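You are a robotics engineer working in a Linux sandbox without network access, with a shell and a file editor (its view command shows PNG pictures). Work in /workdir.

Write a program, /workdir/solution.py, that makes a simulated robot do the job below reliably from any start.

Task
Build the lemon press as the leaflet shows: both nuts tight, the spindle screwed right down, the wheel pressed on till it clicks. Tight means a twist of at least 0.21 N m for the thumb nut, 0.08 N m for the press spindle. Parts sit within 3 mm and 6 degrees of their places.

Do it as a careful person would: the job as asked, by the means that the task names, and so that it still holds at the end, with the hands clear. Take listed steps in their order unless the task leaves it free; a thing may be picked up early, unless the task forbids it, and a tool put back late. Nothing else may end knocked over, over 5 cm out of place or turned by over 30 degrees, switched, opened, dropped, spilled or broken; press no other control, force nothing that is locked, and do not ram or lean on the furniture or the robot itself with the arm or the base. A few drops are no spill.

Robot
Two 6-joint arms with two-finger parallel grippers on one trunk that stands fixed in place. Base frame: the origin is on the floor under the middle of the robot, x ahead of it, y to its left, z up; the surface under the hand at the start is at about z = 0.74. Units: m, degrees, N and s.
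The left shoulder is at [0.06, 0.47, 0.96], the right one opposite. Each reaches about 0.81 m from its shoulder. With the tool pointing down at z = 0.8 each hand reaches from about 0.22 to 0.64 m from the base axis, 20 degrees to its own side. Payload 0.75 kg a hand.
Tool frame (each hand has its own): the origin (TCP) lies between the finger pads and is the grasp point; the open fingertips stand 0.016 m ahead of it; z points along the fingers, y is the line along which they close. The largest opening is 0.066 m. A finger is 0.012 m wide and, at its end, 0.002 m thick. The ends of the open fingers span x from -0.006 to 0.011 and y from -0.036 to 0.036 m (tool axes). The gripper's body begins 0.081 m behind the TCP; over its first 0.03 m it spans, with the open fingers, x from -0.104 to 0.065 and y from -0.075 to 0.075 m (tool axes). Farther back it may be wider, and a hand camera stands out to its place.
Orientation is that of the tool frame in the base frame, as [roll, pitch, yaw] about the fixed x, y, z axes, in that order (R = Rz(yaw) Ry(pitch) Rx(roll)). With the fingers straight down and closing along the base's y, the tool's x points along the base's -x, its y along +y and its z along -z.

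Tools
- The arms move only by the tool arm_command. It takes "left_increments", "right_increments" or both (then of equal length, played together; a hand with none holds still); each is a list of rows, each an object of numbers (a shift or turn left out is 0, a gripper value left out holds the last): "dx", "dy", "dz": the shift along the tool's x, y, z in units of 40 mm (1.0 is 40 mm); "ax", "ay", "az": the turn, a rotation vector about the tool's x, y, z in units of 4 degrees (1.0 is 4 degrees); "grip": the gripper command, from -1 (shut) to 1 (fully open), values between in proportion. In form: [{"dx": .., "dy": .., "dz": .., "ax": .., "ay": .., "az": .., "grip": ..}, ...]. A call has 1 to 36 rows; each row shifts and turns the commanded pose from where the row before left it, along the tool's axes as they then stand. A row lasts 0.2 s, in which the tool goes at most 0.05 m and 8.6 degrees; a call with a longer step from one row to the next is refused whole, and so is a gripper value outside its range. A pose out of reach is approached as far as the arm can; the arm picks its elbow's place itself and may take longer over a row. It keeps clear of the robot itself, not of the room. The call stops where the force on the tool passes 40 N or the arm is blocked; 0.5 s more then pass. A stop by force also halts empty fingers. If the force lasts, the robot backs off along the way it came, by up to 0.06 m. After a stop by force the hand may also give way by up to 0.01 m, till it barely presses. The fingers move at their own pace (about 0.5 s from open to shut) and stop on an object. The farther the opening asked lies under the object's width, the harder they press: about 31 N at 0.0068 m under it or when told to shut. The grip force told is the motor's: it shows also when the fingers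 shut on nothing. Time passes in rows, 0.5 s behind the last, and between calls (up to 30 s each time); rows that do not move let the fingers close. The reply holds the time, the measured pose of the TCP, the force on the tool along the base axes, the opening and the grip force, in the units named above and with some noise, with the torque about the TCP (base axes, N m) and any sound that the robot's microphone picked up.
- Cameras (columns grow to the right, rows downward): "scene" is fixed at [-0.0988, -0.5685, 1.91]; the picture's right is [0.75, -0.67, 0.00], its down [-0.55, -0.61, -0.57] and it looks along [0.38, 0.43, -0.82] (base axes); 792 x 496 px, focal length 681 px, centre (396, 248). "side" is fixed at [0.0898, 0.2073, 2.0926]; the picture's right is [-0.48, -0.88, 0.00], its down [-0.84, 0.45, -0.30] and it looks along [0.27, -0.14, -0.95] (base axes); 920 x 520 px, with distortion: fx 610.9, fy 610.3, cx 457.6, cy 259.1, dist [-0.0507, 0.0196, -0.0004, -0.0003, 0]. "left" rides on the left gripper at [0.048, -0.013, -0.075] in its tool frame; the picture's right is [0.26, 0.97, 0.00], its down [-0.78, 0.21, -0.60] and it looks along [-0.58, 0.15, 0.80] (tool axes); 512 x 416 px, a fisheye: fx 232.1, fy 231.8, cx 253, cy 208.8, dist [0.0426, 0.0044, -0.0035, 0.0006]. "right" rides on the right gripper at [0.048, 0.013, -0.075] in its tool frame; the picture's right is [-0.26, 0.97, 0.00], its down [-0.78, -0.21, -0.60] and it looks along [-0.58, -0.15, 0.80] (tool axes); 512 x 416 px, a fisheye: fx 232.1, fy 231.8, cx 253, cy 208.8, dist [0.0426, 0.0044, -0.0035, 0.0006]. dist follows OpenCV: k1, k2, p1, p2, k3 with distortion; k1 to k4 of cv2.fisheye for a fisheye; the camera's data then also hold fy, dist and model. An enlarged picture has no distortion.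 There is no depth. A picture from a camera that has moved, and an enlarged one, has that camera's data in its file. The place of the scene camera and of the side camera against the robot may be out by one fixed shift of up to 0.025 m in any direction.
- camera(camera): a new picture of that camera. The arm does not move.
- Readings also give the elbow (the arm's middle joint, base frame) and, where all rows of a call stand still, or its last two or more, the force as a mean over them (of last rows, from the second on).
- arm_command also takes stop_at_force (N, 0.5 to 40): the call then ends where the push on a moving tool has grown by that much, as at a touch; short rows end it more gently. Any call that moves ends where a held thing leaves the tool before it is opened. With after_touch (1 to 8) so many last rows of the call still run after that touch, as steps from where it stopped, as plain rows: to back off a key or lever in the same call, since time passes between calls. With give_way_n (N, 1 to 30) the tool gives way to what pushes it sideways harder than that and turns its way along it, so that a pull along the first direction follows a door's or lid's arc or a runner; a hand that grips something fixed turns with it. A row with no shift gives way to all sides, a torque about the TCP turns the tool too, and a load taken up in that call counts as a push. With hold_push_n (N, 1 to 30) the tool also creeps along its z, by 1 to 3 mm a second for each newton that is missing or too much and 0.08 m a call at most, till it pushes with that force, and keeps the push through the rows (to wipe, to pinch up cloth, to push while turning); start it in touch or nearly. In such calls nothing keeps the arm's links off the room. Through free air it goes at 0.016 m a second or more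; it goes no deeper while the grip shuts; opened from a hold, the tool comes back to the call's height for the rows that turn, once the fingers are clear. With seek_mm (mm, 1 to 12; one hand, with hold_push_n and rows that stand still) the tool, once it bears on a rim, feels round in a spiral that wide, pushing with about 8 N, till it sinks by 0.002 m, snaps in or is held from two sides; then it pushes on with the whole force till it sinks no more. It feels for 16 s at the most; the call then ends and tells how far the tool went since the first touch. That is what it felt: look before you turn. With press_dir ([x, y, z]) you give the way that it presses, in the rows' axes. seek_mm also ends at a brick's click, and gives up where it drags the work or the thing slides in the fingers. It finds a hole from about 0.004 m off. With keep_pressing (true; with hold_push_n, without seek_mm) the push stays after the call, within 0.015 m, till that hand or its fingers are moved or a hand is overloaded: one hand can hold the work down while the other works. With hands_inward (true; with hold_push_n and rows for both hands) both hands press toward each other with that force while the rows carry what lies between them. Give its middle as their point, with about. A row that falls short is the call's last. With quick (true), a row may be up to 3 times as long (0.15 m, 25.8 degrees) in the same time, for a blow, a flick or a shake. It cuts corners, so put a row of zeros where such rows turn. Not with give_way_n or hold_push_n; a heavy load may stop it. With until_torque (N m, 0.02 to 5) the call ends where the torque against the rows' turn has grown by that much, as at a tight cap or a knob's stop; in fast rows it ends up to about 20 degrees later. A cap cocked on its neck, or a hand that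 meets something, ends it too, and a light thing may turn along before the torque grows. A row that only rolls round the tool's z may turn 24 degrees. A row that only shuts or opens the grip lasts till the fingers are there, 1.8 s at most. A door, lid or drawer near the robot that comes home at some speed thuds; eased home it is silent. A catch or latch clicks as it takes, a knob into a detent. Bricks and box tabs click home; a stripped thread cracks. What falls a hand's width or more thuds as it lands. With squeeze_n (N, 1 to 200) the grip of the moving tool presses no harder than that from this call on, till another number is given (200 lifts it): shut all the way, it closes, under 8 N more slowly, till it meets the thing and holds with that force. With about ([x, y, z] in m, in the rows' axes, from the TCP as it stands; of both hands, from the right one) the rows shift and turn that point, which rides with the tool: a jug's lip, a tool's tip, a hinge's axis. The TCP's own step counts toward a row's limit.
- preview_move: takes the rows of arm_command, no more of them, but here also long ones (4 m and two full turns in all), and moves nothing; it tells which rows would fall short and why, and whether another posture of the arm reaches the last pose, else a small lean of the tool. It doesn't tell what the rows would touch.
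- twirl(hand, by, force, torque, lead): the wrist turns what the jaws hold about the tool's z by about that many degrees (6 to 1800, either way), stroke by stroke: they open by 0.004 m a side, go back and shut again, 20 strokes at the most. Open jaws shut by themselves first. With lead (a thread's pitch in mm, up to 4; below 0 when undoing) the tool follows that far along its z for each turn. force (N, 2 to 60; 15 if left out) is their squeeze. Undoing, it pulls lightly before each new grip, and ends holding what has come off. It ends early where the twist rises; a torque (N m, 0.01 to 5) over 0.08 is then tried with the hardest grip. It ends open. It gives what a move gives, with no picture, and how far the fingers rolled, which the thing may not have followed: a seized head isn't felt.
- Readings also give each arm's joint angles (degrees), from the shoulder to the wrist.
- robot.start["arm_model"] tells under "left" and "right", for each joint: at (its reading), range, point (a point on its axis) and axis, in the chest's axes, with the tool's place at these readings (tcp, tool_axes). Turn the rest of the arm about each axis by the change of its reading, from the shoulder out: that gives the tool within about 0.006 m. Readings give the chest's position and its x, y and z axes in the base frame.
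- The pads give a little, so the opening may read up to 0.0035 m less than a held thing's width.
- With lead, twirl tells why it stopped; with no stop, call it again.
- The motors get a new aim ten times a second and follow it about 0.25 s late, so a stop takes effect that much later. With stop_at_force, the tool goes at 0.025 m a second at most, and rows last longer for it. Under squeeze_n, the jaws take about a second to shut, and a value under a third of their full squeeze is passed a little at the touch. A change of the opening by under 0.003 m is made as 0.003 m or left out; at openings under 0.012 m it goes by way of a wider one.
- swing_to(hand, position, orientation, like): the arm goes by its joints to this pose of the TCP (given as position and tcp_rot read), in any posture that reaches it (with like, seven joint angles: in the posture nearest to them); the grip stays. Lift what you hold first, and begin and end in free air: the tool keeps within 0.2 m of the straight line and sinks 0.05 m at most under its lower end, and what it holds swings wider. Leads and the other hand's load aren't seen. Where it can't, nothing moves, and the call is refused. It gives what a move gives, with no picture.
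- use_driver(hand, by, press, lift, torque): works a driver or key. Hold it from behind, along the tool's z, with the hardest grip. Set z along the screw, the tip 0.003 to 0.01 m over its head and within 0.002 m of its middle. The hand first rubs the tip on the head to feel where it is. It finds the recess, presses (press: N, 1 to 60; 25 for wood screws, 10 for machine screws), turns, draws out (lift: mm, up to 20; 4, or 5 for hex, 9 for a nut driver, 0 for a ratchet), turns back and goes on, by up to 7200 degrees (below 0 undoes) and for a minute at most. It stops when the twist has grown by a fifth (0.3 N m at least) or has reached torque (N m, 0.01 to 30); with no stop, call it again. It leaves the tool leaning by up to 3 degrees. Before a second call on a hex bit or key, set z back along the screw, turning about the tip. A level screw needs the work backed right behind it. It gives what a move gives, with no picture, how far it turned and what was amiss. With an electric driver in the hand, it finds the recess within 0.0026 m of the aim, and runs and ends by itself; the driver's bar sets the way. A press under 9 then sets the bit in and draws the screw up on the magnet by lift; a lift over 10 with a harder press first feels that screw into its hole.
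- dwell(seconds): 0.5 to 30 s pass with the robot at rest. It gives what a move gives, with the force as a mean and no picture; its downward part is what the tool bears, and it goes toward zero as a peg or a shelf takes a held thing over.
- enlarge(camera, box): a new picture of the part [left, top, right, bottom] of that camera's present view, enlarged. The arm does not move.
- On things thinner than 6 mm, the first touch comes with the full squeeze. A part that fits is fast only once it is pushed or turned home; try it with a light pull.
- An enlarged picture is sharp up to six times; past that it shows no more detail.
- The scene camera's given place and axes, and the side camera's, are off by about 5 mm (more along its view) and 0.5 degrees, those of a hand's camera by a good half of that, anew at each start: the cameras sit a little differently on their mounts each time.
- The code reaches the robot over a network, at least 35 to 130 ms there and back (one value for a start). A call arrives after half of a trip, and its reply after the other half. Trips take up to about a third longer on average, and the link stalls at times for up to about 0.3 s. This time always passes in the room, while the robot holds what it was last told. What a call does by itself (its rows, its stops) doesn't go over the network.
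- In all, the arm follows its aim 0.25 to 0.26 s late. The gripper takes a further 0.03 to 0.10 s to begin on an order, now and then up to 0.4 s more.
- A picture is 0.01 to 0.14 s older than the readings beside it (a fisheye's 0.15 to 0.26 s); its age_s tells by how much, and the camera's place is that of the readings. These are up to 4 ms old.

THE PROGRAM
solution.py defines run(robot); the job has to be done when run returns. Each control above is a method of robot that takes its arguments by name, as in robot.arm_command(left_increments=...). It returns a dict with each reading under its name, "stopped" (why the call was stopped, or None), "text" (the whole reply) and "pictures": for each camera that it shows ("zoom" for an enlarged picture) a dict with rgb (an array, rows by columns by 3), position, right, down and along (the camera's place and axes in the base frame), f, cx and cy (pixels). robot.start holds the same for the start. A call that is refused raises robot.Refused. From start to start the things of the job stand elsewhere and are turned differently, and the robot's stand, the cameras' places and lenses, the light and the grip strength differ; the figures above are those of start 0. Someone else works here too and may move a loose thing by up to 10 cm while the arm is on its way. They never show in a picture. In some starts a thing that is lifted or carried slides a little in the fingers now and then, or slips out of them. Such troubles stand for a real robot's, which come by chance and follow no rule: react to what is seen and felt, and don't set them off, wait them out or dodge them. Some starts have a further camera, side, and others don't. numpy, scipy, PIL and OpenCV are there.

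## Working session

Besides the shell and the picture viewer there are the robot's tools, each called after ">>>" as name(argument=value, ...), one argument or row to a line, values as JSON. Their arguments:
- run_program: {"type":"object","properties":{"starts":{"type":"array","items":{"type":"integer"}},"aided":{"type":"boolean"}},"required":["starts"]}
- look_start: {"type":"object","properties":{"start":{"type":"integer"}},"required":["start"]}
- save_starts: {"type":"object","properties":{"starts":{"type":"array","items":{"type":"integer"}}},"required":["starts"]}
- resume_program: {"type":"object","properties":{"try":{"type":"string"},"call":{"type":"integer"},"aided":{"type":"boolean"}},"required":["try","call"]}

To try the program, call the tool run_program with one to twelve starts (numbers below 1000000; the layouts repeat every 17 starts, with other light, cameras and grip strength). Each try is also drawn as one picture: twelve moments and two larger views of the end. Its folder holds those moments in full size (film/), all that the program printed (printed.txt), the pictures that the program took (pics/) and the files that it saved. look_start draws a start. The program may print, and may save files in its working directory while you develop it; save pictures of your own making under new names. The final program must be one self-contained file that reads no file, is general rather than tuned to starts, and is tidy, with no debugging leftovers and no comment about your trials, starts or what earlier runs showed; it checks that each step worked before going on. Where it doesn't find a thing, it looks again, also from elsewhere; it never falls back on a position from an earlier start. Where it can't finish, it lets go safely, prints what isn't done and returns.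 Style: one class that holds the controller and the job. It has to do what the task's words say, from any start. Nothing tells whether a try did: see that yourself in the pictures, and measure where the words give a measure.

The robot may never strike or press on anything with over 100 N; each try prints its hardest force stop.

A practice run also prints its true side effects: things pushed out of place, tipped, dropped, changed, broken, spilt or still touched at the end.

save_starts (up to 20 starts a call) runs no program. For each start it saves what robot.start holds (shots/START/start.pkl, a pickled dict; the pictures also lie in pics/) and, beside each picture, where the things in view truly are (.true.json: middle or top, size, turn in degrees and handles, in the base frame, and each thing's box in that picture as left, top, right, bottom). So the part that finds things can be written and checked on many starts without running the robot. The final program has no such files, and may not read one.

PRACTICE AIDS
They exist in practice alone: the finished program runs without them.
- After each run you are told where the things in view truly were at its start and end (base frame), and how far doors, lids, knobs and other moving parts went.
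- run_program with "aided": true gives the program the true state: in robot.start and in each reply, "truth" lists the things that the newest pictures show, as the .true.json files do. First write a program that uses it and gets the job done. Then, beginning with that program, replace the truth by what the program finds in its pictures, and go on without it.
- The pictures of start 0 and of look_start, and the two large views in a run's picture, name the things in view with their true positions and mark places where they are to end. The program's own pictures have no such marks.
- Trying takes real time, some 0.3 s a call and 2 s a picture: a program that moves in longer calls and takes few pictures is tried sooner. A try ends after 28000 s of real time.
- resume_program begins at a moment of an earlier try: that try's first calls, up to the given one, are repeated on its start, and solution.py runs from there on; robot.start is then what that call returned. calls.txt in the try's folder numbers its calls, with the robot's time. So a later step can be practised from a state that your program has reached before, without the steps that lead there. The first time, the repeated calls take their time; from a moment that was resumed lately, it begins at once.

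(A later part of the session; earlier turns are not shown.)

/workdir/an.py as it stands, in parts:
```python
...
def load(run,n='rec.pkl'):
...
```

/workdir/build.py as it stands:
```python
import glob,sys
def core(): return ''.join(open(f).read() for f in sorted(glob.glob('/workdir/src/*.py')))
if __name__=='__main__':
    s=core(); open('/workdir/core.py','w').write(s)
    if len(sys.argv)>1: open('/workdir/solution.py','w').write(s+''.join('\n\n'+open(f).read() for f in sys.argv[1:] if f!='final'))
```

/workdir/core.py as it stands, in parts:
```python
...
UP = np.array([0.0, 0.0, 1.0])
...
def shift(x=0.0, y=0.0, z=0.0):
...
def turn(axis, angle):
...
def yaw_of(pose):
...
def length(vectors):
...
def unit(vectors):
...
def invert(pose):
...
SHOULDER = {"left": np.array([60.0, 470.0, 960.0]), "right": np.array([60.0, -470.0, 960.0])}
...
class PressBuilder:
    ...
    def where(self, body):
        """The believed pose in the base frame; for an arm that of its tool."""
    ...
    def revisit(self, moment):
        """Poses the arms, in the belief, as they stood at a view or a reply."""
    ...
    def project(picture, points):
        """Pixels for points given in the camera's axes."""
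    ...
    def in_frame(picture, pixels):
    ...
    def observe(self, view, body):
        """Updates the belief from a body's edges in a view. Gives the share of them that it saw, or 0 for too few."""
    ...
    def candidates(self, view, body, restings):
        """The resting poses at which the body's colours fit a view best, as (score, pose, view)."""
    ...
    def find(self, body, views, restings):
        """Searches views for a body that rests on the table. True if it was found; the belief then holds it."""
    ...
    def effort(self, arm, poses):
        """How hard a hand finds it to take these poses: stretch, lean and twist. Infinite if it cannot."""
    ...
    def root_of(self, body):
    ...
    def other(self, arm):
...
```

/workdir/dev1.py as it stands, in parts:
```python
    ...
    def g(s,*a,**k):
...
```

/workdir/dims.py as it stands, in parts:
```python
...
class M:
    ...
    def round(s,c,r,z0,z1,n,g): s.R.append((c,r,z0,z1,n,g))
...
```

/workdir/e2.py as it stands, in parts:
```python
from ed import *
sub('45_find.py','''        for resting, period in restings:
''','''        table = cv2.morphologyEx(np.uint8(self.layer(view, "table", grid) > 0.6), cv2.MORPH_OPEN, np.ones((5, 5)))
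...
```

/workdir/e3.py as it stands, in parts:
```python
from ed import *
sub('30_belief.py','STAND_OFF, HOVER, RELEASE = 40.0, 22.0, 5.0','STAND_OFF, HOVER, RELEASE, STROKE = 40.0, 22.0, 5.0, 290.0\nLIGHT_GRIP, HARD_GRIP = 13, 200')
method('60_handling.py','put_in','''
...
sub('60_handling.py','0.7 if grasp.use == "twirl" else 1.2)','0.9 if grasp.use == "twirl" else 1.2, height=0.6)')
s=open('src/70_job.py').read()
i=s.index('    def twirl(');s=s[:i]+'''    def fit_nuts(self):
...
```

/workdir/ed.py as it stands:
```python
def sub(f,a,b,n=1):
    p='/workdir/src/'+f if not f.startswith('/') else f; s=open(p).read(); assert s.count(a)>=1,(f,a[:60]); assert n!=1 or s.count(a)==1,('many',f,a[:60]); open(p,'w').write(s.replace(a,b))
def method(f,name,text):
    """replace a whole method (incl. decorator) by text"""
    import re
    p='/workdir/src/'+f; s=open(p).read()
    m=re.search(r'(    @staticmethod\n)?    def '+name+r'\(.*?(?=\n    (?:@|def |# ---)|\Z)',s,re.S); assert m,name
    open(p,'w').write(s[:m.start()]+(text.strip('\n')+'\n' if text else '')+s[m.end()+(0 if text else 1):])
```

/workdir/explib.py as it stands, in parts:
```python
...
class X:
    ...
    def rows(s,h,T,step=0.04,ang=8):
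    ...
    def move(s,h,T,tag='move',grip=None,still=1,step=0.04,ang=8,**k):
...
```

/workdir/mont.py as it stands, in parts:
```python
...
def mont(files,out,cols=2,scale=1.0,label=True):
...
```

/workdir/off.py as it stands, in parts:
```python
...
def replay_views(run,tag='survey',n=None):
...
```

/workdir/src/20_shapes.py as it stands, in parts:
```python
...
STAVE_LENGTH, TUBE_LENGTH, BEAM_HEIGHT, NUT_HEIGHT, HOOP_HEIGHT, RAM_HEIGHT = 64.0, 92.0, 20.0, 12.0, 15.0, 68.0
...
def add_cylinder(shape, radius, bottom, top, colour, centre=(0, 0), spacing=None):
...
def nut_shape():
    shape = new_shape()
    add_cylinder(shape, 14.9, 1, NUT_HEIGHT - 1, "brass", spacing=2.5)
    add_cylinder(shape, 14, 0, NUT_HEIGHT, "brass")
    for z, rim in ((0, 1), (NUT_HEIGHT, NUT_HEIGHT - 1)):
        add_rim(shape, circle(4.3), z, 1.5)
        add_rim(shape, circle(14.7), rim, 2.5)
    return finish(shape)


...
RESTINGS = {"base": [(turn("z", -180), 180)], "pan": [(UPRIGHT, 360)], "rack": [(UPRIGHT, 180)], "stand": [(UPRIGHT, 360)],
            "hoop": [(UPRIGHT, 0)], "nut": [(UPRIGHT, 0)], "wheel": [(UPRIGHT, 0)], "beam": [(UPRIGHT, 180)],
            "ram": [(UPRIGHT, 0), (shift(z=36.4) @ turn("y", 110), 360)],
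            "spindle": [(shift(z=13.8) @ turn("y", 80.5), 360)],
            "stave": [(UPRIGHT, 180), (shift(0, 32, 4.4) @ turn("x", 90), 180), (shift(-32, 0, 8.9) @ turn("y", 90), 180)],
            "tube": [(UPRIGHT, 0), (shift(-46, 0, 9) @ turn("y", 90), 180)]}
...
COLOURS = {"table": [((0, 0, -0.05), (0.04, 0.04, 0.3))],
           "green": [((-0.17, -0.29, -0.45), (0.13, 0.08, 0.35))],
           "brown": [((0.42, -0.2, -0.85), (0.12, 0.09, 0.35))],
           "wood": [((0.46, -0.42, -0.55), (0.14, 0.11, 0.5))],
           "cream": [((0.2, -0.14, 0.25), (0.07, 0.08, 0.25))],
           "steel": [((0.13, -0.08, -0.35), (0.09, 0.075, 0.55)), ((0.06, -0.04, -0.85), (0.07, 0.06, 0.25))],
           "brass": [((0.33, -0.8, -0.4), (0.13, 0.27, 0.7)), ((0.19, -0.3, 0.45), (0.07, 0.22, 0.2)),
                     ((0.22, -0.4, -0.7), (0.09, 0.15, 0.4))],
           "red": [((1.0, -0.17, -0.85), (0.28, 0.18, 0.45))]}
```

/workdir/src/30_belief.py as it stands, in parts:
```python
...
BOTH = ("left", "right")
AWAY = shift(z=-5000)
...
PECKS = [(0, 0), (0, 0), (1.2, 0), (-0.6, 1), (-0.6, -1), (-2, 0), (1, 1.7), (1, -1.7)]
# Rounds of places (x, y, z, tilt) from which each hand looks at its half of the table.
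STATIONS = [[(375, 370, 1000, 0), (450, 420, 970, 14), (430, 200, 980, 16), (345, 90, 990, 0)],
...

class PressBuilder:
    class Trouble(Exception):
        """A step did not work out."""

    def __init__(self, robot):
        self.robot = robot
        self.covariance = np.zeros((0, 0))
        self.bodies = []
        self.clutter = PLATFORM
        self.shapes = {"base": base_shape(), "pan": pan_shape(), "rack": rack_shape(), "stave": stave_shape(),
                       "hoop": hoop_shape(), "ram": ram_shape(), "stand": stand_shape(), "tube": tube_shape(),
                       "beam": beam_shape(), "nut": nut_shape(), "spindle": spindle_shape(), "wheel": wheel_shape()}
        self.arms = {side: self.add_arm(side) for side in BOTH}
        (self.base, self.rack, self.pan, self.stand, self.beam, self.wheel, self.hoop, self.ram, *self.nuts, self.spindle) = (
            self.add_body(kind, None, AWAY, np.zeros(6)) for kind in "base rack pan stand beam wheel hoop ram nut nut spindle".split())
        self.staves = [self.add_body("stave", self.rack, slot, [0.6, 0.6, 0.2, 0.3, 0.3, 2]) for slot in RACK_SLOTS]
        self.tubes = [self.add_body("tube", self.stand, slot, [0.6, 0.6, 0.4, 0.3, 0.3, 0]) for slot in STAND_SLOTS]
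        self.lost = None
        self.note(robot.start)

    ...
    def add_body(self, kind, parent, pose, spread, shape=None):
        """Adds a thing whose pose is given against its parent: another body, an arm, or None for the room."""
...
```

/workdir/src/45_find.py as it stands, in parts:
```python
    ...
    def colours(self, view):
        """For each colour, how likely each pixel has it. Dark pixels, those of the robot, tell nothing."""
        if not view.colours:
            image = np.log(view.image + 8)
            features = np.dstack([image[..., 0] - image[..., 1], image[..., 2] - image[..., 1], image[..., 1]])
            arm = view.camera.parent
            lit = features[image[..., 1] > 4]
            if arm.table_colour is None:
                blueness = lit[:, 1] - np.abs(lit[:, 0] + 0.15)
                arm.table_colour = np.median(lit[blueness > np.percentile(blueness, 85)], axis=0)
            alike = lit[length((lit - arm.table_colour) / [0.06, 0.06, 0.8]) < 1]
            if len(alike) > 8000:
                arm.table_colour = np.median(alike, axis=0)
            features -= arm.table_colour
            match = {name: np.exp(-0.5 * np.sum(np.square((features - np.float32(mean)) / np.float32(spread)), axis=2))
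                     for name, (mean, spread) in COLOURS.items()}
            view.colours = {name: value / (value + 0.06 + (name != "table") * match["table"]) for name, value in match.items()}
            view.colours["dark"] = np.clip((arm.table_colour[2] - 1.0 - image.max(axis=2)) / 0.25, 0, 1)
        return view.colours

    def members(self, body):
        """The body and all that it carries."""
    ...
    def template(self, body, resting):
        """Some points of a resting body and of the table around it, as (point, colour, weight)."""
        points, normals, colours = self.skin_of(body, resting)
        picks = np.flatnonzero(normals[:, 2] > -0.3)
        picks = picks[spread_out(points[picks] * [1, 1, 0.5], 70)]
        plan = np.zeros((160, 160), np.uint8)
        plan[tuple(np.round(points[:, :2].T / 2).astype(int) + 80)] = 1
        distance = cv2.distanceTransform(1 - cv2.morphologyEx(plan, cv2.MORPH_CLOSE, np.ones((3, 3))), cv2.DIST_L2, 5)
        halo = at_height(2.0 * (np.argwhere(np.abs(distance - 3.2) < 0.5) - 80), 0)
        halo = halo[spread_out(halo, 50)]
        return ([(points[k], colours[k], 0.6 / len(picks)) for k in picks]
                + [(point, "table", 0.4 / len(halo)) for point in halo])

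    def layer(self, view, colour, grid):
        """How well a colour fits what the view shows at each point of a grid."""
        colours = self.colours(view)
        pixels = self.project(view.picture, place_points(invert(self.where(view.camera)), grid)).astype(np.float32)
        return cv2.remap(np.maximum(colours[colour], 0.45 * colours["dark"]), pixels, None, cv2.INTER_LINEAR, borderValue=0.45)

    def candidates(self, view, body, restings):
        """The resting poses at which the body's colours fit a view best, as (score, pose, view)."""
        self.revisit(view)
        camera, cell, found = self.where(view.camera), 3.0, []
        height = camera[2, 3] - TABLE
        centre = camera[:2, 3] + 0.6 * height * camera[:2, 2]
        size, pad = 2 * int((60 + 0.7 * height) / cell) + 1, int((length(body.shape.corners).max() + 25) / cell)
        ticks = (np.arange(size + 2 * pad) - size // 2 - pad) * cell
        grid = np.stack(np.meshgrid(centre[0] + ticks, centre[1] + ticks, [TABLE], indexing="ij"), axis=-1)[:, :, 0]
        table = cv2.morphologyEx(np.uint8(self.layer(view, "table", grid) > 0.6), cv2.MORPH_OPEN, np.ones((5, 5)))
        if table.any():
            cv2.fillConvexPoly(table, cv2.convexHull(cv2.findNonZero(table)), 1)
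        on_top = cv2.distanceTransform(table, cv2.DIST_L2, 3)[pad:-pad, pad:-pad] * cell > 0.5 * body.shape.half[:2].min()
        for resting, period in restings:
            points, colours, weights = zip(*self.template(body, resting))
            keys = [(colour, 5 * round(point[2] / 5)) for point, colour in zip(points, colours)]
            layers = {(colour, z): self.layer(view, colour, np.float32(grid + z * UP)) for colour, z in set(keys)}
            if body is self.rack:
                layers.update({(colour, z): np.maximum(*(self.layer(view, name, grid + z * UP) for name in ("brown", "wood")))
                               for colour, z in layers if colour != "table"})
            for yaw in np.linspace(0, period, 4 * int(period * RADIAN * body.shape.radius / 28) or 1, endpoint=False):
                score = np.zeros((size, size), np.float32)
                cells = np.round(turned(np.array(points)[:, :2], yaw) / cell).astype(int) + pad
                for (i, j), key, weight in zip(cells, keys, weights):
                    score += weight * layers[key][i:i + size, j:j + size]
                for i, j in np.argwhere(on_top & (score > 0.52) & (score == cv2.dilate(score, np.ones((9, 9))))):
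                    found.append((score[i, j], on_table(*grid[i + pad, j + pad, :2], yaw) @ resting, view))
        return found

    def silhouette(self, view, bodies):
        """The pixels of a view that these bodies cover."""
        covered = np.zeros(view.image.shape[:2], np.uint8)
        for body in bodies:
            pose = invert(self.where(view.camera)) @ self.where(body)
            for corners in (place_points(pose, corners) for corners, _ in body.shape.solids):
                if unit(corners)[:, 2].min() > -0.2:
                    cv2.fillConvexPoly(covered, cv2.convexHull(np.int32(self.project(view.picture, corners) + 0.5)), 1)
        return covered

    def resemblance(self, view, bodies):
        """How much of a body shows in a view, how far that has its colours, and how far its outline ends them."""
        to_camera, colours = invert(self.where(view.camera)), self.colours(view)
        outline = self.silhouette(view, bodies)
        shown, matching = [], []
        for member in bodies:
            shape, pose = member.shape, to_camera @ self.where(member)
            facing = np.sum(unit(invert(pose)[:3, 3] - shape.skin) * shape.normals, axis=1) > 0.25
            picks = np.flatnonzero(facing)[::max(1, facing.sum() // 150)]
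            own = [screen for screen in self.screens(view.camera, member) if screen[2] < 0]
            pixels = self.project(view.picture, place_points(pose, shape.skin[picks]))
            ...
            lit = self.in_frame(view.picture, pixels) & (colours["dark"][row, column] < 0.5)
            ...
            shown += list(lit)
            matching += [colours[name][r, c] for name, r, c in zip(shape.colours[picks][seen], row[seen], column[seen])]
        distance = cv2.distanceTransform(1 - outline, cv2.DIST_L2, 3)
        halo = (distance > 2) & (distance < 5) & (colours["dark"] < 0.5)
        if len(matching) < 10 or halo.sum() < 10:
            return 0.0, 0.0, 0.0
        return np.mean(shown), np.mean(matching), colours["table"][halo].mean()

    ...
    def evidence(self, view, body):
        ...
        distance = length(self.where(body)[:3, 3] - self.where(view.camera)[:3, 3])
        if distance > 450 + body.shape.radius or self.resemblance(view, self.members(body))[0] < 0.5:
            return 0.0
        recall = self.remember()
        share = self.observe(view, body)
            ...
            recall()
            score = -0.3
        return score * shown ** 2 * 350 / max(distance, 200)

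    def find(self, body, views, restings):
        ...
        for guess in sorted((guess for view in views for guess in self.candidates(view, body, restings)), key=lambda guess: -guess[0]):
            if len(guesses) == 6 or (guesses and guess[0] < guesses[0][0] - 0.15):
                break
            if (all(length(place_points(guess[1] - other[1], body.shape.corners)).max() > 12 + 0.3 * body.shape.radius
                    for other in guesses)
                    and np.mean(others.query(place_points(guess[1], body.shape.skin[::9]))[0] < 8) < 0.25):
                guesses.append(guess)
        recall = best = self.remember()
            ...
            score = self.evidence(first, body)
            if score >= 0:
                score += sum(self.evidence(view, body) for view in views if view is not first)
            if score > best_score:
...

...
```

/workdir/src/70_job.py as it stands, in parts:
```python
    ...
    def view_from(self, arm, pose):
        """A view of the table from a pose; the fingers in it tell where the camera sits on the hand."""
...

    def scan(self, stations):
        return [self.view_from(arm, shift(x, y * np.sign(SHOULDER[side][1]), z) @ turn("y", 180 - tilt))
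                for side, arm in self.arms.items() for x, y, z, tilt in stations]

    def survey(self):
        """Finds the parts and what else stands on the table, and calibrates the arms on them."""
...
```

```bash
cd /workdir && python3 - <<'E'
from ed import *
f='45_find.py'
sub(f,'''            match = {name: np.exp(-0.5 * np.sum(np.square((features - np.float32(mean)) / np.float32(spread)), axis=2))
                     for name, (mean, spread) in COLOURS.items()}
''','''            match = {name: sum(np.exp(-0.5 * np.sum(np.square((features - mean) / spread), axis=2))
                               for mean, spread in np.float32(looks)) for name, looks in COLOURS.items()}
''')
sub(f,'''        return ([(points[k], colours[k], 0.6 / len(picks)) for k in picks]
''','''        weights = np.where(colours[picks] == "steel", 0.4, 1.0)
        return (list(zip(points[picks], colours[picks], 0.6 * weights / weights.sum()))
''')
sub(f,'''        return cv2.remap(np.maximum(colours[colour], 0.45 * colours["dark"]), pixels, None, cv2.INTER_LINEAR, borderValue=0.45)
''','''        unseen = 0.45 if colour == "table" else 0.25
        return cv2.remap(np.maximum(colours[colour], unseen * colours["dark"]), pixels, None, cv2.INTER_LINEAR, borderValue=unseen)
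''')
sub(f,'''            matching += [colours[name][r, c] for name, r, c in zip(shape.colours[picks][seen], row[seen], column[seen])]
''','''            matching += [(colours[name][r, c], 0.4 if name == "steel" else 1.0)
                         for name, r, c in zip(shape.colours[picks][seen], row[seen], column[seen])]
''')
sub(f,'''        return np.mean(shown), np.mean(matching), colours["table"][halo].mean()''','''        fits, weights = np.transpose(matching)
        return np.mean(shown), np.average(fits, weights=weights), colours["table"][halo].mean()''')
E
python3 build.py; export OMP_NUM_THREADS=1; (python3 t27.py 017_start{5,7,12,1,3,4} > v/o1.txt 2>&1 & python3 t27.py 017_start{14,15,16,6,8,10} > v/o2.txt 2>&1; wait); cat v/o1.txt v/o2.txt | cut -c1-400
```

```text
start5 18 112s bas(450,56)3.7/3.7 rac(383,315)3.7/-0.2 pan(381,-182)2.5/2.0 sta(676,-190)1.4/-0.1 bea(530,-391)5.1/-0.2 whe(342,-361)1.5 hoo(510,259)4.1/-0.1 ram(570,452)3.2/-0.2 nut(288,108)1.6/1.2 nut(300,-26)1.2/0.8 spi(507,-201)4.0/-0.2
start7 18 73s bas(504,2)3.6/-0.2 rac(407,274)3.5/-0.2 pan(362,-243)1.7/-0.2 sta(706,-237)1.2/-0.2 bea(536,-256)4.5 whe(392,-445)2.2 hoo(554,233)4.0/0.0 ram(628,355)3.1/-0.2 nut(333,30)2.0/1.5 nut(334,-29)1.5/-0.2 SPINDLE!-0.2/-0.2
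tart12 18 84s bas(472,73)3.5/-0.3 rac(364,312)3.2/-0.2 pan(379,-228)2.8/2.1 sta(669,-197)1.5/-0.2 bea(514,-184)4.3/1.8 whe(346,-391)1.7 hoo(507,288)4.4/-0.1 ram(435,452)3.5/-0.2 nut(325,52)2.1/1.0 nut(280,-25)1.0/0.7 spi(577,-382)2.6/-0.3
start1 8 37s bas(472,125)2.0/-0.2 rac(321,367)1.2/-0.2 pan(339,-126)1.4/1.1 sta(602,-157)1.5/1.5 bea(508,-204)2.4/0.8 whe(394,-306)1.0 hoo(488,376)2.1 ram(632,467)1.1/-0.3 nut(314,64)1.5/1.3 nut(303,237)1.3/-0.2 spi(692,-179)0.2/0.1
start3 8 50s bas(456,63)1.6/-0.2 rac(336,346)1.3/-0.2 pan(409,-213)1.6/0.3 sta(659,-222)0.5/0.5 bea(624,-383)2.1/0.5 whe(372,-388)1.1 hoo(490,252)1.8/-0.2 ram(479,414)1.6/-0.2 nut(308,40)1.3/0.7 nut(281,146)0.7/-0.2 spi(538,-158)1.7/-0.2
start4 8 53s bas(468,123)1.8/-0.3 rac(405,388)1.9/-0.2 pan(457,-109)1.2/0.9 sta(653,-187)0.8/-0.2 bea(517,-373)2.1/-0.2 whe(429,-261)1.4 hoo(562,313)1.8/-0.0 ram(578,438)1.8/-0.2 nut(344,104)1.8/1.3 nut(349,-71)1.3/-0.3 spi(533,-268)1.1/-0.2
tart14 18 91s bas(465,52)3.1/-0.2 rac(332,345)2.5/-0.1 pan(373,-172)2.3/1.8 sta(601,-226)2.2/-0.3 bea(502,-227)3.7/-0.2 whe(336,-323)1.4 hoo(469,297)4.5 ram(650,399)3.0/-0.2 nut(301,184)2.8/1.3 nut(291,30)1.3/0.2 SPINDLE!-0.2/-0.2
tart15 18 92s bas(433,-17)3.7/-0.2 rac(342,231)3.0/2.9 pan(386,-267)3.0/2.3 sta(704,-265)0.6/-0.2 bea(511,-313)3.8/0.2 whe(363,-472)1.4 hoo(486,204)4.3 ram(531,326)4.3/-0.3 nut(280,40)1.2/1.1 nut(303,-47)1.1/-0.2 spi(587,-396)2.4/-0.1
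tart16 18 90s bas(461,126)3.6/-0.3 rac(327,377)2.6/-0.2 pan(367,-139)2.9/2.3 sta(603,-136)2.8/-0.2 bea(519,-144)4.4/4.4 whe(388,-349)2.4 hoo(486,377)5.0/-0.1 ram(557,498)2.8/-0.3 nut(320,154)4.0/1.2 nut(287,40)1.2/0.2 spi(725,-265)0.9/-0.2
start6 8 43s bas(519,-33)1.7/-0.2 rac(380,199)1.8/-0.2 pan(437,-253)1.5/1.2 sta(664,-348)0.9/-0.2 bea(563,-288)1.8/0.2 whe(411,-509)0.9 hoo(538,188)1.7/0.0 ram(637,332)1.1/-0.3 nut(386,54)2.1/1.3 nut(384,-24)1.4/-0.2 spi(515,-519)0.9/-0.3
start8 8 54s bas(462,173)1.9/-0.2 rac(335,421)1.0/-0.2 pan(336,-51)1.4/1.2 sta(606,-88)1.1/1.0 bea(497,-115)2.1/0.7 whe(476,-299)1.2 hoo(493,396)2.0 ram(574,521)1.4/1.4 nut(311,173)1.7/1.4 nut(304,94)1.4/-0.2 spi(612,-267)1.7/-0.2
tart10 8 39s bas(464,-27)1.5/-0.2 rac(326,243)1.2/-0.1 pan(357,-284)1.3/1.0 sta(589,-279)1.2/-0.1 bea(505,-317)1.9/0.7 whe(320,-465)0.3 hoo(496,176)1.9/0.0 ram(672,280)1.0/-0.3 nut(322,-69)2.1/1.3 nut(297,-156)1.3/0.5 spi(677,-475)0.4/-0.1
```

```bash
cd /workdir && export OMP_NUM_THREADS=1; (python3 t31.py 017_start7 spindle > v/o1.txt 2>&1 &  python3 t31.py 017_start14 spindle > v/o2.txt 2>&1; wait); head -24 v/o1.txt; echo; head -24 v/o2.txt; python3 show.py 017_start14 1-50 -c 60,20,460,300 -s 0.7 -n 6
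```

```text
0.81 [332. -35.] 68 7
0.8 [329.  38.] -67 3
0.8 [338.  26.] 135 3
0.8 [329.  38.] -56 3
0.8 [338.  29.] 158 3
0.79 [335. -38.] 101 7
0.79 [332.  38.] -79 3
0.79 [329. -25.] -56 3
0.79 [335.  26.] 124 3
0.79 [332.  38.] -90 3
6 [ 620. -436.] -0.15 0.52 [0.82 0.45 0.65]
6 [ 615. -448.] 0.18 0.48 [1.   0.78 0.88]
4 [ 616. -447.] 0.15 0.52 [1.   0.68 0.89]
5 [ 616. -447.] -0.29 0.0 [1.   0.69 0.83]
13 [ 616. -447.] -0.27 0.0 [1.   0.71 0.84]
14 [ 616. -447.] -0.29 0.0 [1.   0.75 0.87]
16 [ 616. -448.] 0.18 0.47 [1.   0.76 0.91]
9 [651. 243.] -0.3 0.51 [1.   0.89 0.14]
9 [654. 249.] -0.29 0.0 [1.   0.79 0.44]
6 [ 608. -445.] 0.01 0.44 [1.   0.62 0.85]
4 [ 608. -445.] -0.24 0.0 [1.   0.55 0.87]
5 [ 608. -445.] -0.29 0.0 [1.   0.52 0.85]
13 [ 611. -446.] 0.05 0.48 [1.   0.6  0.87]
14 [ 611. -446.] -0.29 0.0 [1.   0.63 0.85]

0.81 [290.  37.] -79 3
0.81 [293.  37.] -101 3
0.81 [293.  34.] -112 3
0.81 [287.  25.] 45 3
0.81 [293.  22.] 101 3
0.81 [290.  22.] 79 3
0.81 [290.  25.] 68 3
0.81 [296.  25.] 124 3
0.8 [287.  34.] -45 3
0.8 [296.  25.] 135 3
11 [607. 291.] -0.23 0.0 [1.   0.8  0.44]
10 [598. 284.] -0.27 0.0 [1.   0.81 0.48]
11 [601. 291.] -0.24 0.0 [1.   0.71 0.5 ]
11 [601. 294.] -0.24 0.0 [1.   0.75 0.5 ]
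11 [598. 288.] -0.24 0.0 [1.   0.79 0.45]
11 [607. 291.] -0.23 0.0 [1.   0.86 0.46]
False
```

View /workdir/v/a.png

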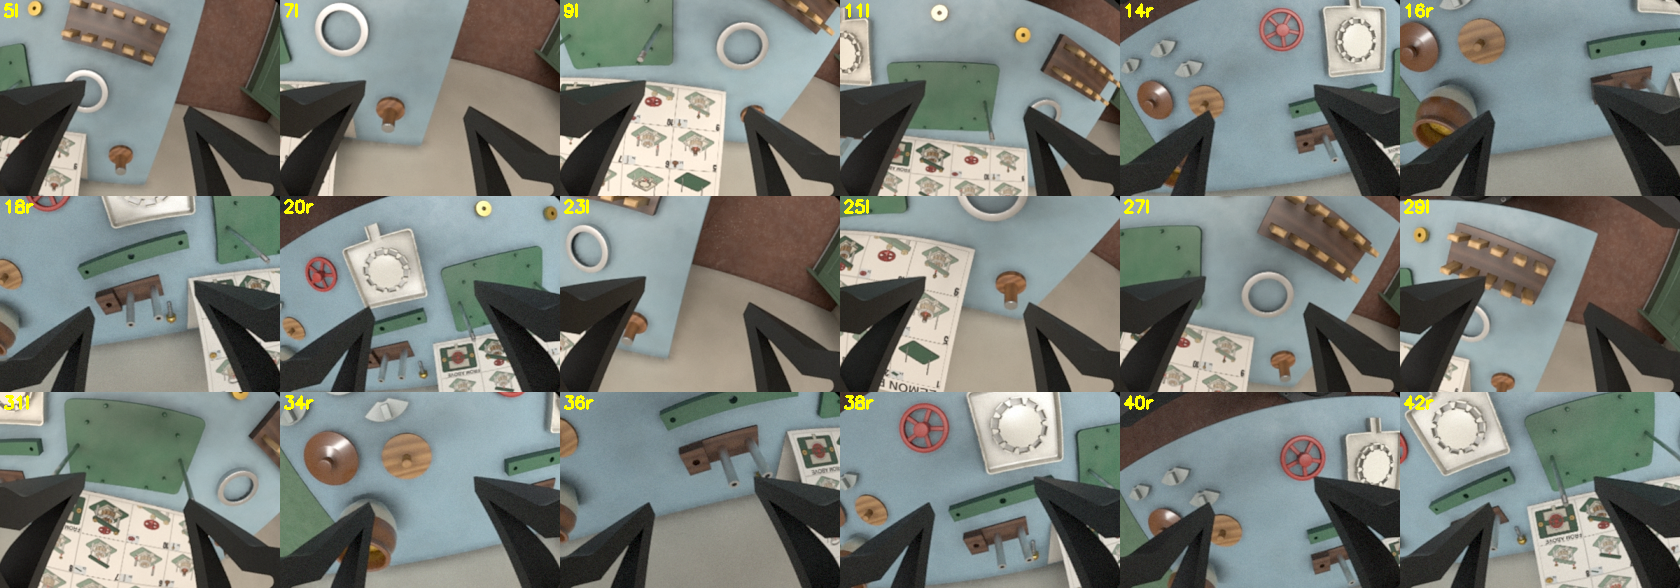

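```bash
cd /workdir && python3 - <<'E'
from ed import *
sub('20_shapes.py','''           "brass": [((0.33, -0.8, -0.4), (0.13, 0.27, 0.7)), ((0.19, -0.3, 0.45), (0.07, 0.22, 0.2)),
                     ((0.22, -0.4, -0.7), (0.09, 0.15, 0.4))],
''','''           "brass": [((0.33, -0.8, -0.4), (0.13, 0.27, 0.7)), ((0.22, -0.4, -0.7), (0.09, 0.15, 0.4))],
           "gleaming brass": [((0.33, -0.8, -0.4), (0.13, 0.27, 0.7)), ((0.19, -0.3, 0.45), (0.07, 0.22, 0.2))],
''')
sub('20_shapes.py','add_cylinder(shape, 14, 0, NUT_HEIGHT, "brass")','add_cylinder(shape, 14, 0, NUT_HEIGHT, "gleaming brass")')
f='45_find.py'
sub(f,'''        return (list(zip(points[picks], colours[picks], 0.6 * weights / weights.sum()))
                + [(point, "table", 0.4 / len(halo)) for point in halo])''','''        return (list(zip(points[picks], colours[picks], weights / weights.sum()))
                + [(point, "table", 1 / len(halo)) for point in halo])''')
method(f,'layer','''
    def layer(self, view, colour, grid, covered=0):
        """How well a colour fits what the view shows at each point of a grid, where no other thing covers it."""
        colours, unseen = self.colours(view), 0.55 if colour == "table" else 0.25
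        pixels = self.project(view.picture, place_points(invert(self.where(view.camera)), grid)).astype(np.float32)
        fits = np.maximum(colours[colour] * (1 - covered), unseen * np.maximum(colours["dark"], covered))
        return cv2.remap(fits, pixels, None, cv2.INTER_LINEAR, borderValue=unseen)
''')
sub(f,'''        for resting, period in restings:
            points, colours, weights = zip(*self.template(body, resting))
            keys = [(colour, 5 * round(point[2] / 5)) for point, colour in zip(points, colours)]
            layers = {(colour, z): self.layer(view, colour, np.float32(grid + z * UP)) for colour, z in set(keys)}
''','''        covered = self.silhouette(view, [other for other in self.bodies if other.kind in RESTINGS and self.root_of(other) is not body])
        for resting, period in restings:
            points, colours, weights = zip(*self.template(body, resting))
            keys = [(colour, 5 * round(point[2] / 5)) for point, colour in zip(points, colours)]
            layers = {(colour, z): self.layer(view, colour, np.float32(grid + z * UP), covered) for colour, z in set(keys)}
''')
sub(f,'''                score = np.zeros((size, size), np.float32)
''','''                within, around = np.zeros((2, size, size), np.float32)
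''')
sub(f,'''                    score += weight * layers[key][i:i + size, j:j + size]
''','''                    total = around if key[0] == "table" else within
                    total += weight * layers[key][i:i + size, j:j + size]
                score = np.sqrt(within * around)
''')
sub(f,'''        if distance > 450 + body.shape.radius or self.resemblance(view, self.members(body))[0] < 0.5:
            return 0.0
''','''        if distance > 450 + body.shape.radius:
            return 0.0
        shown, *at_first = self.resemblance(view, self.members(body))
        if shown < 0.5:
            return 0.0
''')
sub(f,'''            score = -0.3
''','''            score = np.clip(sum(at_first) - 1.55, -0.3, 0)
''')
sub(f,'''        halo = (distance > 2) & (distance < 5) & (colours["dark"] < 0.5)
''','''        halo = (distance > 2) & (distance < 5) & (colours["dark"] < 0.5)
''')
sub(f,'''            if score >= 0:
''','''            if score > -0.15:
''')
sub(f,'''        covered = np.zeros(view.image.shape[:2], np.uint8)
        for body in bodies:
            pose = invert(self.where(view.camera)) @ self.where(body)
            for corners in (place_points(pose, corners) for corners, _ in body.shape.solids):
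                if unit(corners)[:, 2].min() > -0.2:
''','''        covered, to_camera = np.zeros(view.image.shape[:2], np.uint8), invert(self.where(view.camera))
        for body in bodies:
            pose = to_camera @ self.where(body)
            for corners in (place_points(pose, corners) for corners, _ in body.shape.solids if length(pose[:3, 3]) < 1000):
                if unit(corners)[:, 2].min() > -0.2:
''')
E
python3 build.py; export OMP_NUM_THREADS=1; (python3 t27.py 017_start{5,7,12,1,3,4} > v/o1.txt 2>&1 & python3 t27.py 017_start{14,15,16,6,8,10} > v/o2.txt 2>&1; wait); cat v/o1.txt v/o2.txt | cut -c1-400 | sed 's/([0-9,-]*)//g'
```

```text
start5 18 102s bas3.7/3.7 rac3.8/-0.2 pan2.5/-0.2 sta1.4/-0.2 bea5.1/0.8 whe1.5 hoo4.1/-0.4 ram3.2/-0.2 nut1.5/1.0 nut1.0/0.4 spi4.0/-0.2
start7 18 72s bas3.6/-0.2 rac3.5/-0.3 pan1.7/0.2 sta1.2/-0.2 bea4.5 whe2.3 hoo4.0/-0.2 ram3.1/-0.2 nut1.8/1.4 nut1.4/-0.0 spi2.0/1.5
tart12 18 105s bas3.5/-0.2 rac3.2/-0.2 pan2.8/0.7 sta1.5/-0.2 bea4.3/1.1 whe1.7 hoo4.4/-0.2 ram3.4/-0.2 nut2.0/0.8 nut0.8/0.8 spi2.6/0.6
start1 8 54s bas2.0/-0.2 rac1.2/-0.2 pan1.4/1.1 sta1.5/1.5 bea2.4/0.4 whe1.0 hoo2.1/-0.2 ram1.1/-0.3 nut1.4/1.2 nut1.2 SPINDLE!0.1/0.1
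start3 8 55s bas1.6/-0.2 rac1.3/1.3 pan1.6/1.2 sta0.5/0.5 bea2.1/0.5 whe1.1 hoo1.8/-0.5 ram1.7/-0.2 nut1.4/0.7 nut0.7/-0.2 spi1.7/0.9
start4 8 48s bas1.8/-0.2 rac1.9/-0.2 pan1.2/0.9 sta0.8/-0.2 bea2.1 whe1.4 hoo1.8/-0.1 ram1.8/-0.3 nut1.8/1.3 nut1.3 spi1.0/0.2
tart14 18 98s bas3.2/-0.2 rac2.7/-0.2 pan2.3/0.9 sta2.2/-0.2 bea3.7/-0.2 whe1.4 hoo4.5 ram3.0/-0.2 nut2.8/1.0 nut1.1/0.2 spi1.3/0.2
tart15 18 107s bas3.7/1.4 rac3.0/2.9 pan3.0/-0.2 sta0.6/-0.2 bea3.8/0.2 whe1.4 hoo4.3/-1.8 ram4.3/-0.3 nut1.0/0.9 nut0.9/0.6 spi2.4/0.3
tart16 18 69s bas3.6/-0.3 rac2.6/-0.2 pan2.9/2.3 sta2.8/-0.2 bea4.4/4.4 whe2.4 hoo5.0/-0.4 ram2.8/-0.3 nut3.9/1.0 nut1.0/0.2 spi1.0/0.0
start6 8 54s bas1.7/-0.2 rac1.8/-0.2 pan1.6/-0.1 sta0.9/-0.2 bea1.8/1.8 whe0.9 hoo1.6/0.0 ram1.1/-0.3 nut2.0/1.4 nut1.4 spi0.9/0.1
start8 8 40s bas1.9/-0.2 rac1.0/-0.2 pan1.4/0.7 sta1.1/1.0 bea2.1/0.7 whe1.2 hoo2.0/-0.7 ram1.4/1.4 nut1.7/1.4 nut1.4/0.5 spi1.7/1.6
tart10 8 43s bas1.6/1.6 rac1.2/-0.3 pan1.3/0.3 sta1.2/-0.2 bea1.9/1.9 whe0.3 hoo1.9/-0.3 ram1.0/-0.2 nut2.0/1.3 nut1.3/0.5 spi0.4/-0.0
```

```bash
cd /workdir && cat > t35.py <<'E'
from off import *
b,views=replay_views('017_start1'); arm=b.arms['right']; pic=[v for v in views if v.camera is arm.camera][0]
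for f,s in zip(arm.fingers,(-1,1)): f.pose=shift(y=s*33)
arm.errors[:]=0
dark=b.colours(pic)['dark']; ok=cv2.erode(np.uint8(dark<.5),np.ones((21,21)))>0
xs,ys=np.arange(270,741,15),np.arange(-570,61,15); G=np.stack(np.meshgrid(xs,ys,[750.],indexing='ij'),-1)[:,:,0]
W=np.where(length(G[...,:2]-SHOULDER['right'][:2])<745,1,0)*np.where((G[...,0]>600)&(G[...,1]>-70),0,1)*np.where(G[...,1]>-20,.5,1)
C=[]
for x,y,z,tilt,tw in itertools.product(range(280,561,35),range(60,531,55),(930,970,1010),(-15,0,15,30),(-60,-30,0,30,60,90)):
    T=shift(x,-y,z)@turn('y',180-tilt)@turn('z',tw)
    e=b.effort(arm,[T])
    if e>1.6: continue
    P=np.vstack([place_points(T,arm.palm.shape.corners),place_points(T,np.array([[0,33,15],[0,-33,15.]]))])
    if np.max(P[:,0]-.3*(P[:,2]-900)-np.where(P[:,1]>-340,0,60))>520 or P[:,2].min()<905: continue
    cam=T@arm.camera.pose; Q=place_points(invert(cam),G); px=b.project(pic.picture,Q); c,r=np.int32(px+.5).clip(0,[511,415]).transpose(2,0,1)
    vis=b.in_frame(pic.picture,px)&ok[r,c]&(px[...,1]>18)&(length(Q)<450)
    C.append(((x,y,z,tilt,tw),vis*(300/np.maximum(length(Q),230))**1.5))
print(len(C)); A=np.array([c[1] for c in C])
def val(t): return (W*(1-np.exp(-t/1.6))).sum((-1,-2))/W.sum()
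def choose(n,base):
    S=[]
    for it in range(4*n):
        if len(S)==n: S.pop(0)
        t=base+sum(A[k] for k in S); S.append(int(val(t+A).argmax()))
    return S
S=choose(6,0); t=sum(A[k] for k in S); print([C[k][0] for k in S],val(t)); N=sum(A[k]>0 for k in S)
for i in range(0,len(xs),2): print(xs[i],''.join(str(n) if w else '.' for n,w in zip(N[i],W[i])))
S2=choose(5,t*.4); print([C[k][0] for k in S2],val(sum(A[k] for k in S2)))
E
python3 t35.py
```

```text
4135
[(385, 225, 930, -15, -30), (420, 280, 930, 0, 0), (455, 335, 930, 0, -60), (385, 225, 930, -15, 0), (455, 390, 930, -15, 0), (490, 60, 930, 15, 90)] 0.7774744267588991
270 1222223233332222223333333333333433333322110
300 3333334444443333233333333333332333332223321
330 3333344444444446666554333223222232222222211
360 3334444444444466666666555444422233222222111
390 3344444444434455666666655443222233322222111
420 2333333333444555666665555544332122223222222
450 3333333444444556555566555554433343222111111
480 2222323333334554444455554455543233422111220
510 0122233333323554444455444444334445554322211
540 0122333332234555544455554444433333333222211
570 1123332222444455544455554444443333332222110
600 12222222344444444544555554333323333222222..
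630 2222222344444334443444444433334333.........
660 2222233333344333333244444433334332.........
690 2222222233332233333434444443344321.........
720 222222222221222222222244433111.............
[(455, 335, 930, 0, -60), (420, 390, 930, -15, 0), (385, 170, 930, -15, 0), (420, 445, 930, -15, 0), (455, 115, 930, 0, -60)] 0.7180794250787289
```

```bash
cd /workdir && python3 - <<'E'
from ed import *
s=open('src/30_belief.py').read()
i=s.index('# Rounds of places'); j=s.index('class PressBuilder')
s=s[:i]+'''# Rounds of places (x, y, z, tilt, twist) from which the right hand looks at its half of the table; the left mirrors them.
STATIONS = [[(375, -370, 1000, 0, 0), (455, -420, 945, -12, 0), (455, -335, 945, 0, -60), (385, -225, 950, -15, -30),
             (450, -220, 945, 24, 0), (345, -90, 980, 0, 0), (480, -80, 945, 15, 90)],
            [(400, -500, 950, 10, 0), (470, -300, 950, 28, 0), (420, -280, 940, 0, 30), (310, -400, 960, -4, 0),
             (385, -170, 940, -15, 0), (455, -115, 940, 0, -60)]]


'''+s[j:]
open('src/30_belief.py','w').write(s)
method('70_job.py','scan','''
    def scan(self, stations):
        return [self.view_from(self.arms[side], shift(x, sign * y, z) @ turn("y", 180 - tilt) @ turn("z", sign * twist))
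                for side, sign in zip(BOTH, (-1, 1)) for x, y, z, tilt, twist in stations]
''')
sub('30_belief.py','''self.ram, *self.nuts, self.spindle) = (
            self.add_body(kind, None, AWAY, np.zeros(6)) for kind in "base rack pan stand beam wheel hoop ram nut nut spindle".split())''','''self.ram, self.spindle, *self.nuts) = (
            self.add_body(kind, None, AWAY, np.zeros(6)) for kind in "base rack pan stand beam wheel hoop ram spindle nut nut".split())''')
E
python3 build.py; export OMP_NUM_THREADS=1; (python3 t27.py 017_start{5,7,12,1} > v/o1.txt 2>&1 & python3 t27.py 017_start{14,15,16,10} > v/o2.txt 2>&1; wait); cat v/o1.txt v/o2.txt | cut -c1-400 | sed 's/ bas.*ram[^ ]*//'
python3 - <<'E'
from off import *
b,_=replay_views('017_start1',n=0)
for a in b.arms.values(): a.errors[:]=0
for st in STATIONS:
    print([ (round(b.effort(b.arms[side],[shift(x, sign * y, z) @ turn("y", 180 - tilt) @ turn("z", sign * twist)]),1)) for side,sign in zip(BOTH,(-1,1)) for x,y,z,tilt,twist in st])
E
```

```text
start5 18 88s spi(507,-201)4.0/-0.1 nut(289,109)1.5/1.0 nut(300,-26)1.0/-0.3
start7 18 106s SPINDLE!-0.3/-0.4 nut(333,30)1.8/1.4 nut(334,-29)1.4/-0.0
tart12 18 84s SPINDLE!-0.4/-0.4 nut(325,52)2.0/0.8 nut(280,-25)0.8/0.8
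start1 8 33s SPINDLE!-0.3/-0.3 nut(313,64)1.4/1.2 nut(303,237)1.2
tart14 18 107s SPINDLE!-0.2/-0.2 nut(302,183)2.8/1.0 nut(291,29)1.1/0.2
tart15 18 80s SPINDLE!-0.1/-0.3 nut(280,40)1.0/0.9 nut(303,-47)0.9/0.6
tart16 18 72s SPINDLE!-0.4/-0.6 nut(320,153)3.9/1.0 nut(287,40)1.0/0.2
tart10 8 37s SPINDLE!-0.2/-0.2 nut(322,-69)2.0/1.3 nut(296,-155)1.3/0.5
[np.float64(0.0), np.float64(0.1), np.float64(0.0), np.float64(0.1), np.float64(0.4), np.float64(0.0), np.float64(0.6), np.float64(0.0), np.float64(0.1), np.float64(0.0), np.float64(0.1), np.float64(0.4), np.float64(0.0), np.float64(0.6)]
[np.float64(0.1), np.float64(0.5), np.float64(0.0), np.float64(0.0), np.float64(0.2), np.float64(0.0), np.float64(0.1), np.float64(0.5), np.float64(0.0), np.float64(0.0), np.float64(0.2), np.float64(0.0)]
```

```bash
cd /workdir && python3 - <<'E'
from ed import *
sub('45_find.py','''            if len(guesses) == 6 or (guesses and guess[0] < guesses[0][0] - 0.15):
                break
            if (all(length(place_points(guess[1] - other[1], body.shape.corners)).max() > 12 + 0.3 * body.shape.radius
                    for other in guesses)
                    and np.mean(others.query(place_points(guess[1], body.shape.skin[::9]))[0] < 8) < 0.25):
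''','''            if len(guesses) == 9 or (guesses and guess[0] < guesses[0][0] - 0.22):
                break
            moves = [length(place_points(guess[1] - other[1], body.shape.corners)) for other in guesses]
            if (all(move.max() > 12 + 0.3 * body.shape.radius for move in moves) and sum(move.min() < 25 for move in moves) < 2
                    and np.mean(others.query(place_points(guess[1], body.shape.skin[::9]))[0] < 8) < 0.25):
''')
E
python3 build.py; export OMP_NUM_THREADS=1; (python3 t27.py 017_start{5,7,12,1,3,6} > v/o1.txt 2>&1 & python3 t27.py 017_start{14,15,16,10,4,8} > v/o2.txt 2>&1; wait); cat v/o1.txt v/o2.txt | cut -c1-400 | sed 's/([0-9,-]*)//g'
```

```text
start5 18 110s bas3.7/3.7 rac3.8/-0.2 pan2.5/0.8 sta1.4/-0.2 bea5.1/0.8 whe1.5 hoo4.1/0.0 ram3.2/-0.2 spi4.0/-0.2 nut1.5/1.0 nut1.0/-0.2
start7 18 101s bas3.6/-0.2 rac3.5/-0.2 pan1.7/0.2 sta1.2/-0.2 bea4.5/4.5 whe2.3 hoo4.0/-0.2 ram3.1/-0.2 SPINDLE!-0.3/-0.3 nut1.8/1.4 nut1.4/-0.0
tart12 18 80s bas3.5/0.3 rac3.2/3.2 pan2.8/2.1 sta1.5/-0.2 bea4.3/1.1 whe1.7 hoo4.4/-0.2 ram3.4/-0.2 SPINDLE!-0.2/-0.2 nut2.0/0.8 nut0.8/0.8
start1 8 56s bas2.0/-0.2 rac1.2/-0.2 pan1.4/1.1 sta1.5/1.5 bea2.4/0.4 whe1.0 hoo2.1/-0.2 ram1.1/-0.3 spi0.2/0.0 nut1.4/1.2 nut1.2
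start3 8 55s bas1.6/-0.2 rac1.3/1.3 pan1.6/1.2 sta0.5/0.5 bea2.1/2.1 whe1.1 hoo1.8/0.0 ram1.7/-0.2 spi1.7/0.0 nut1.4/0.7 nut0.7/-0.2
start6 8 58s bas1.7/-0.2 rac1.8/-0.2 pan1.6/1.1 sta0.9/-0.2 bea1.8/1.8 whe0.9 hoo1.6/0.0 ram1.1/-0.3 spi0.9/0.1 nut2.0/1.4 nut1.4
tart14 18 87s bas3.2/-0.2 rac2.7/-0.2 pan2.3/1.9 sta2.2/-0.2 bea3.7/-0.2 whe1.4 hoo4.5/0.0 ram3.0/-0.2 spi1.2/0.1 nut2.8/1.1 nut1.1/-0.2
tart15 18 88s bas3.7/2.9 rac3.0/2.9 pan3.0/1.4 sta0.6/-0.2 bea3.8/0.2 whe1.4 hoo4.3/0.0 ram4.3/-0.3 SPINDLE!0.0/0.0 nut1.0/0.9 nut0.9/0.6
tart16 18 106s bas3.6/2.6 rac2.6/-0.2 pan2.9/2.3 sta2.8/2.8 bea4.4/4.4 whe2.4 hoo5.0/-0.2 ram2.8/-0.3 spi1.0/-0.1 nut3.9/1.0 nut1.0/-0.2
tart10 8 60s bas1.6/1.6 rac1.2/-0.3 pan1.3/1.0 sta1.2/-0.2 bea1.9/1.9 whe0.3 hoo1.9/1.7 ram1.0/-0.2 spi0.4/-0.1 nut2.0/1.3 nut1.3/-0.2
start4 8 50s bas1.8/-0.2 rac1.9/-0.2 pan1.2/0.9 sta0.8/-0.2 bea2.1/2.1 whe1.4 hoo1.8/-0.1 ram1.8/-0.3 spi1.0/0.8 nut1.8/1.2 nut1.2/-0.3
start8 8 49s bas1.9/-0.2 rac1.0/-0.2 pan1.4/1.2 sta1.1/1.0 bea2.1/0.7 whe1.2 hoo2.0/0.0 ram1.4/1.4 spi1.7/0.0 nut1.7/1.4 nut1.4/-0.2
```

```bash
cd /workdir && cat > t36.py <<'E'
# list guesses & their evidence: t36.py run kind[,kind..]   (bodies before the first kind are found normally and cached)
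from off import *
import sys,os
np.set_printoptions(precision=2,suppress=True,linewidth=250)
run=sys.argv[1]; kinds=sys.argv[2].split(','); b,views=replay_views(run); cache=f'v/cache_{run}.pkl'
L=[x for x in b.bodies if x.kind in RESTINGS and x.parent is None]
if os.path.exists(cache):
    cov,errs,poses=pickle.load(open(cache,'rb')); b.covariance=cov
    for a,e in zip(b.arms.values(),errs): a.errors=e
    for x,p in zip(b.bodies,poses): x.pose=p
else:
    for view in views[::2]:
        b.revisit(view)
        for f in view.camera.parent.fingers: b.observe(view,f)
    for body in L:
        if body.kind not in('nut','spindle'): b.find(body,views,RESTINGS[body.kind][:1])
    pickle.dump((b.covariance,[a.errors for a in b.arms.values()],[x.pose for x in b.bodies]),open(cache,'wb'))
ob,rs,ev,put=b.observe,b.resemblance,b.evidence,b.put; tr=[]; rows=[]
b.observe=lambda *a:(tr.append(r:=ob(*a)),r)[1]; b.resemblance=lambda *a:(tr.append(r:=rs(*a)),r)[1]
def e(v,x):
    tr.clear(); r=ev(v,x)
    if len(tr)>1: rows[-1][1]+=r; rows[-1].append(f'{[v is w for w in views].index(True)}:{tr[1]*100:.0f},{tr[2][1]*100:.0f},{tr[2][2]*100:.0f}')
    return r
def p(body,parent,pose,*a,**k):
    if parent is None: rows.append([f'({pose[0,3]:.0f},{pose[1,3]:.0f},{yaw_of(pose):.0f})',0])
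    return put(body,parent,pose,*a,**k)
b.evidence=e; b.put=p
for k in kinds:
    body=next(x for x in L if x.kind==k and x.pose[2,3]<0); rows.clear(); print(run,k,b.find(body,views,RESTINGS[k][:1]))
    for r in rows: print('  ',r[0],f'{r[1]:.1f}',*r[2:7])
E
export OMP_NUM_THREADS=1; (python3 t36.py 017_start12 spindle,nut > v/o1.txt 2>&1 & python3 t36.py 017_start15 spindle,nut > v/o2.txt 2>&1; wait); cat v/o1.txt v/o2.txt
```

```text
017_start12 spindle False
   (323,47,79) -0.4 7:0,57,88 3:0,40,86 10:0,72,92
   (569,-375,-56) -0.4 5:0,62,84 4:0,61,88 6:0,62,89 14:0,67,88 15:0,64,89
   (317,47,23) -0.5 7:0,58,87 3:0,34,80 10:0,66,71
   (578,-375,-101) -0.8 15:0,53,86 4:0,58,88 5:0,66,84 6:0,56,83 14:0,53,82
   (781,302,-90) -0.2 9:49,38,35
   (781,341,-90) -0.2 9:50,39,35
   (781,302,-45) -0.2 9:0,32,32
   (781,434,-90) -0.2 9:40,35,45
   (781,371,-79) -0.2 9:0,47,47
017_start12 nut True
   (326,56,0) 2.0 7:85,91,93 3:72,83,85 10:78,91,93
   (580,-380,0) 0.7 4:65,79,87 5:65,80,86 6:58,57,65 14:51,51,70 15:43,72,83
   (281,-27,0) 0.8 3:66,83,89 7:80,68,66
017_start15 spindle False
   (280,35,79) -0.4 7:0,58,88 3:0,27,77
   (280,47,-79) -0.3 7:0,66,91 3:0,32,73
   (579,-391,-56) -0.4 5:0,60,84 4:0,64,89 6:47,61,86 14:0,58,87 15:43,60,89
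   (583,-389,-135) -0.1 6:43,60,74 4:0,65,89 5:42,65,89 14:0,63,86 15:0,65,87
   (660,225,-90) -0.2 0:0,65,60
   (660,216,-11) -1.2 0:0,82,53 2:0,43,22 9:49,64,35 10:0,44,36 12:0,50,0
   (790,316,-90) -0.2 9:0,63,43
   (786,-466,-90) 0.0
   (783,-595,-90) 0.0
017_start15 nut True
   (280,44,0) 1.0 7:80,89,92 3:79,75,61
   (585,-397,0) 0.6 5:43,64,83 4:54,75,86 6:42,57,71 14:59,74,84 15:46,72,84
   (302,-50,0) 0.9 3:61,86,90 7:84,79,67
```

```bash
cd /workdir && cat > t37.py <<'E'
import sys; sys.argv=['x','017_start12','spindle']
src=open('t36.py').read().split('ob,rs,ev,put')[0]; exec(src)
ims=[]
for k in (4,5,6,14,15):
    v=views[k]; C=[g for g in b.candidates(v,b.spindle,RESTINGS['spindle']) if length(g[1][:2,3]-[577,-382])<25]
    C.sort(key=lambda g:-g[0]); print(k,[(round(float(g[0]),2),round(yaw_of(g[1]))) for g in C[:7]])
    u=b.project(v.picture,place_points(invert(b.where(v.camera)),np.array([590,-382,750.]))).astype(int); sl=np.s_[u[1]-30:u[1]+30,u[0]-30:u[0]+30]
    col=b.colours(v); ims+=[cv2.resize(x,None,fx=4,fy=4,interpolation=0) for x in [np.uint8(255*(v.picture['rgb'][sl][...,::-1]/255)**.7), np.uint8(255*np.dstack([col['table'],col['steel'],col['brass']])[sl])]]
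mont(ims,'v/a.png',6,1)
E
python3 t37.py
```

```text
4 [(0.76, 158), (0.75, -56), (0.75, 68), (0.75, -135), (0.75, 56), (0.75, -45), (0.74, -112)]
5 [(0.78, -56), (0.76, -45), (0.76, 158), (0.75, -135), (0.75, -34), (0.75, 124), (0.75, 45)]
6 [(0.73, -146), (0.72, -112), (0.72, -169), (0.72, -135), (0.72, -158), (0.71, -124), (0.7, -101)]
14 [(0.76, -112), (0.76, -101), (0.75, -124), (0.75, -135), (0.75, -79), (0.75, -146), (0.74, -90)]
15 [(0.76, -101), (0.76, -112), (0.75, -124), (0.75, -135), (0.75, -90), (0.74, -146), (0.73, -67)]
```

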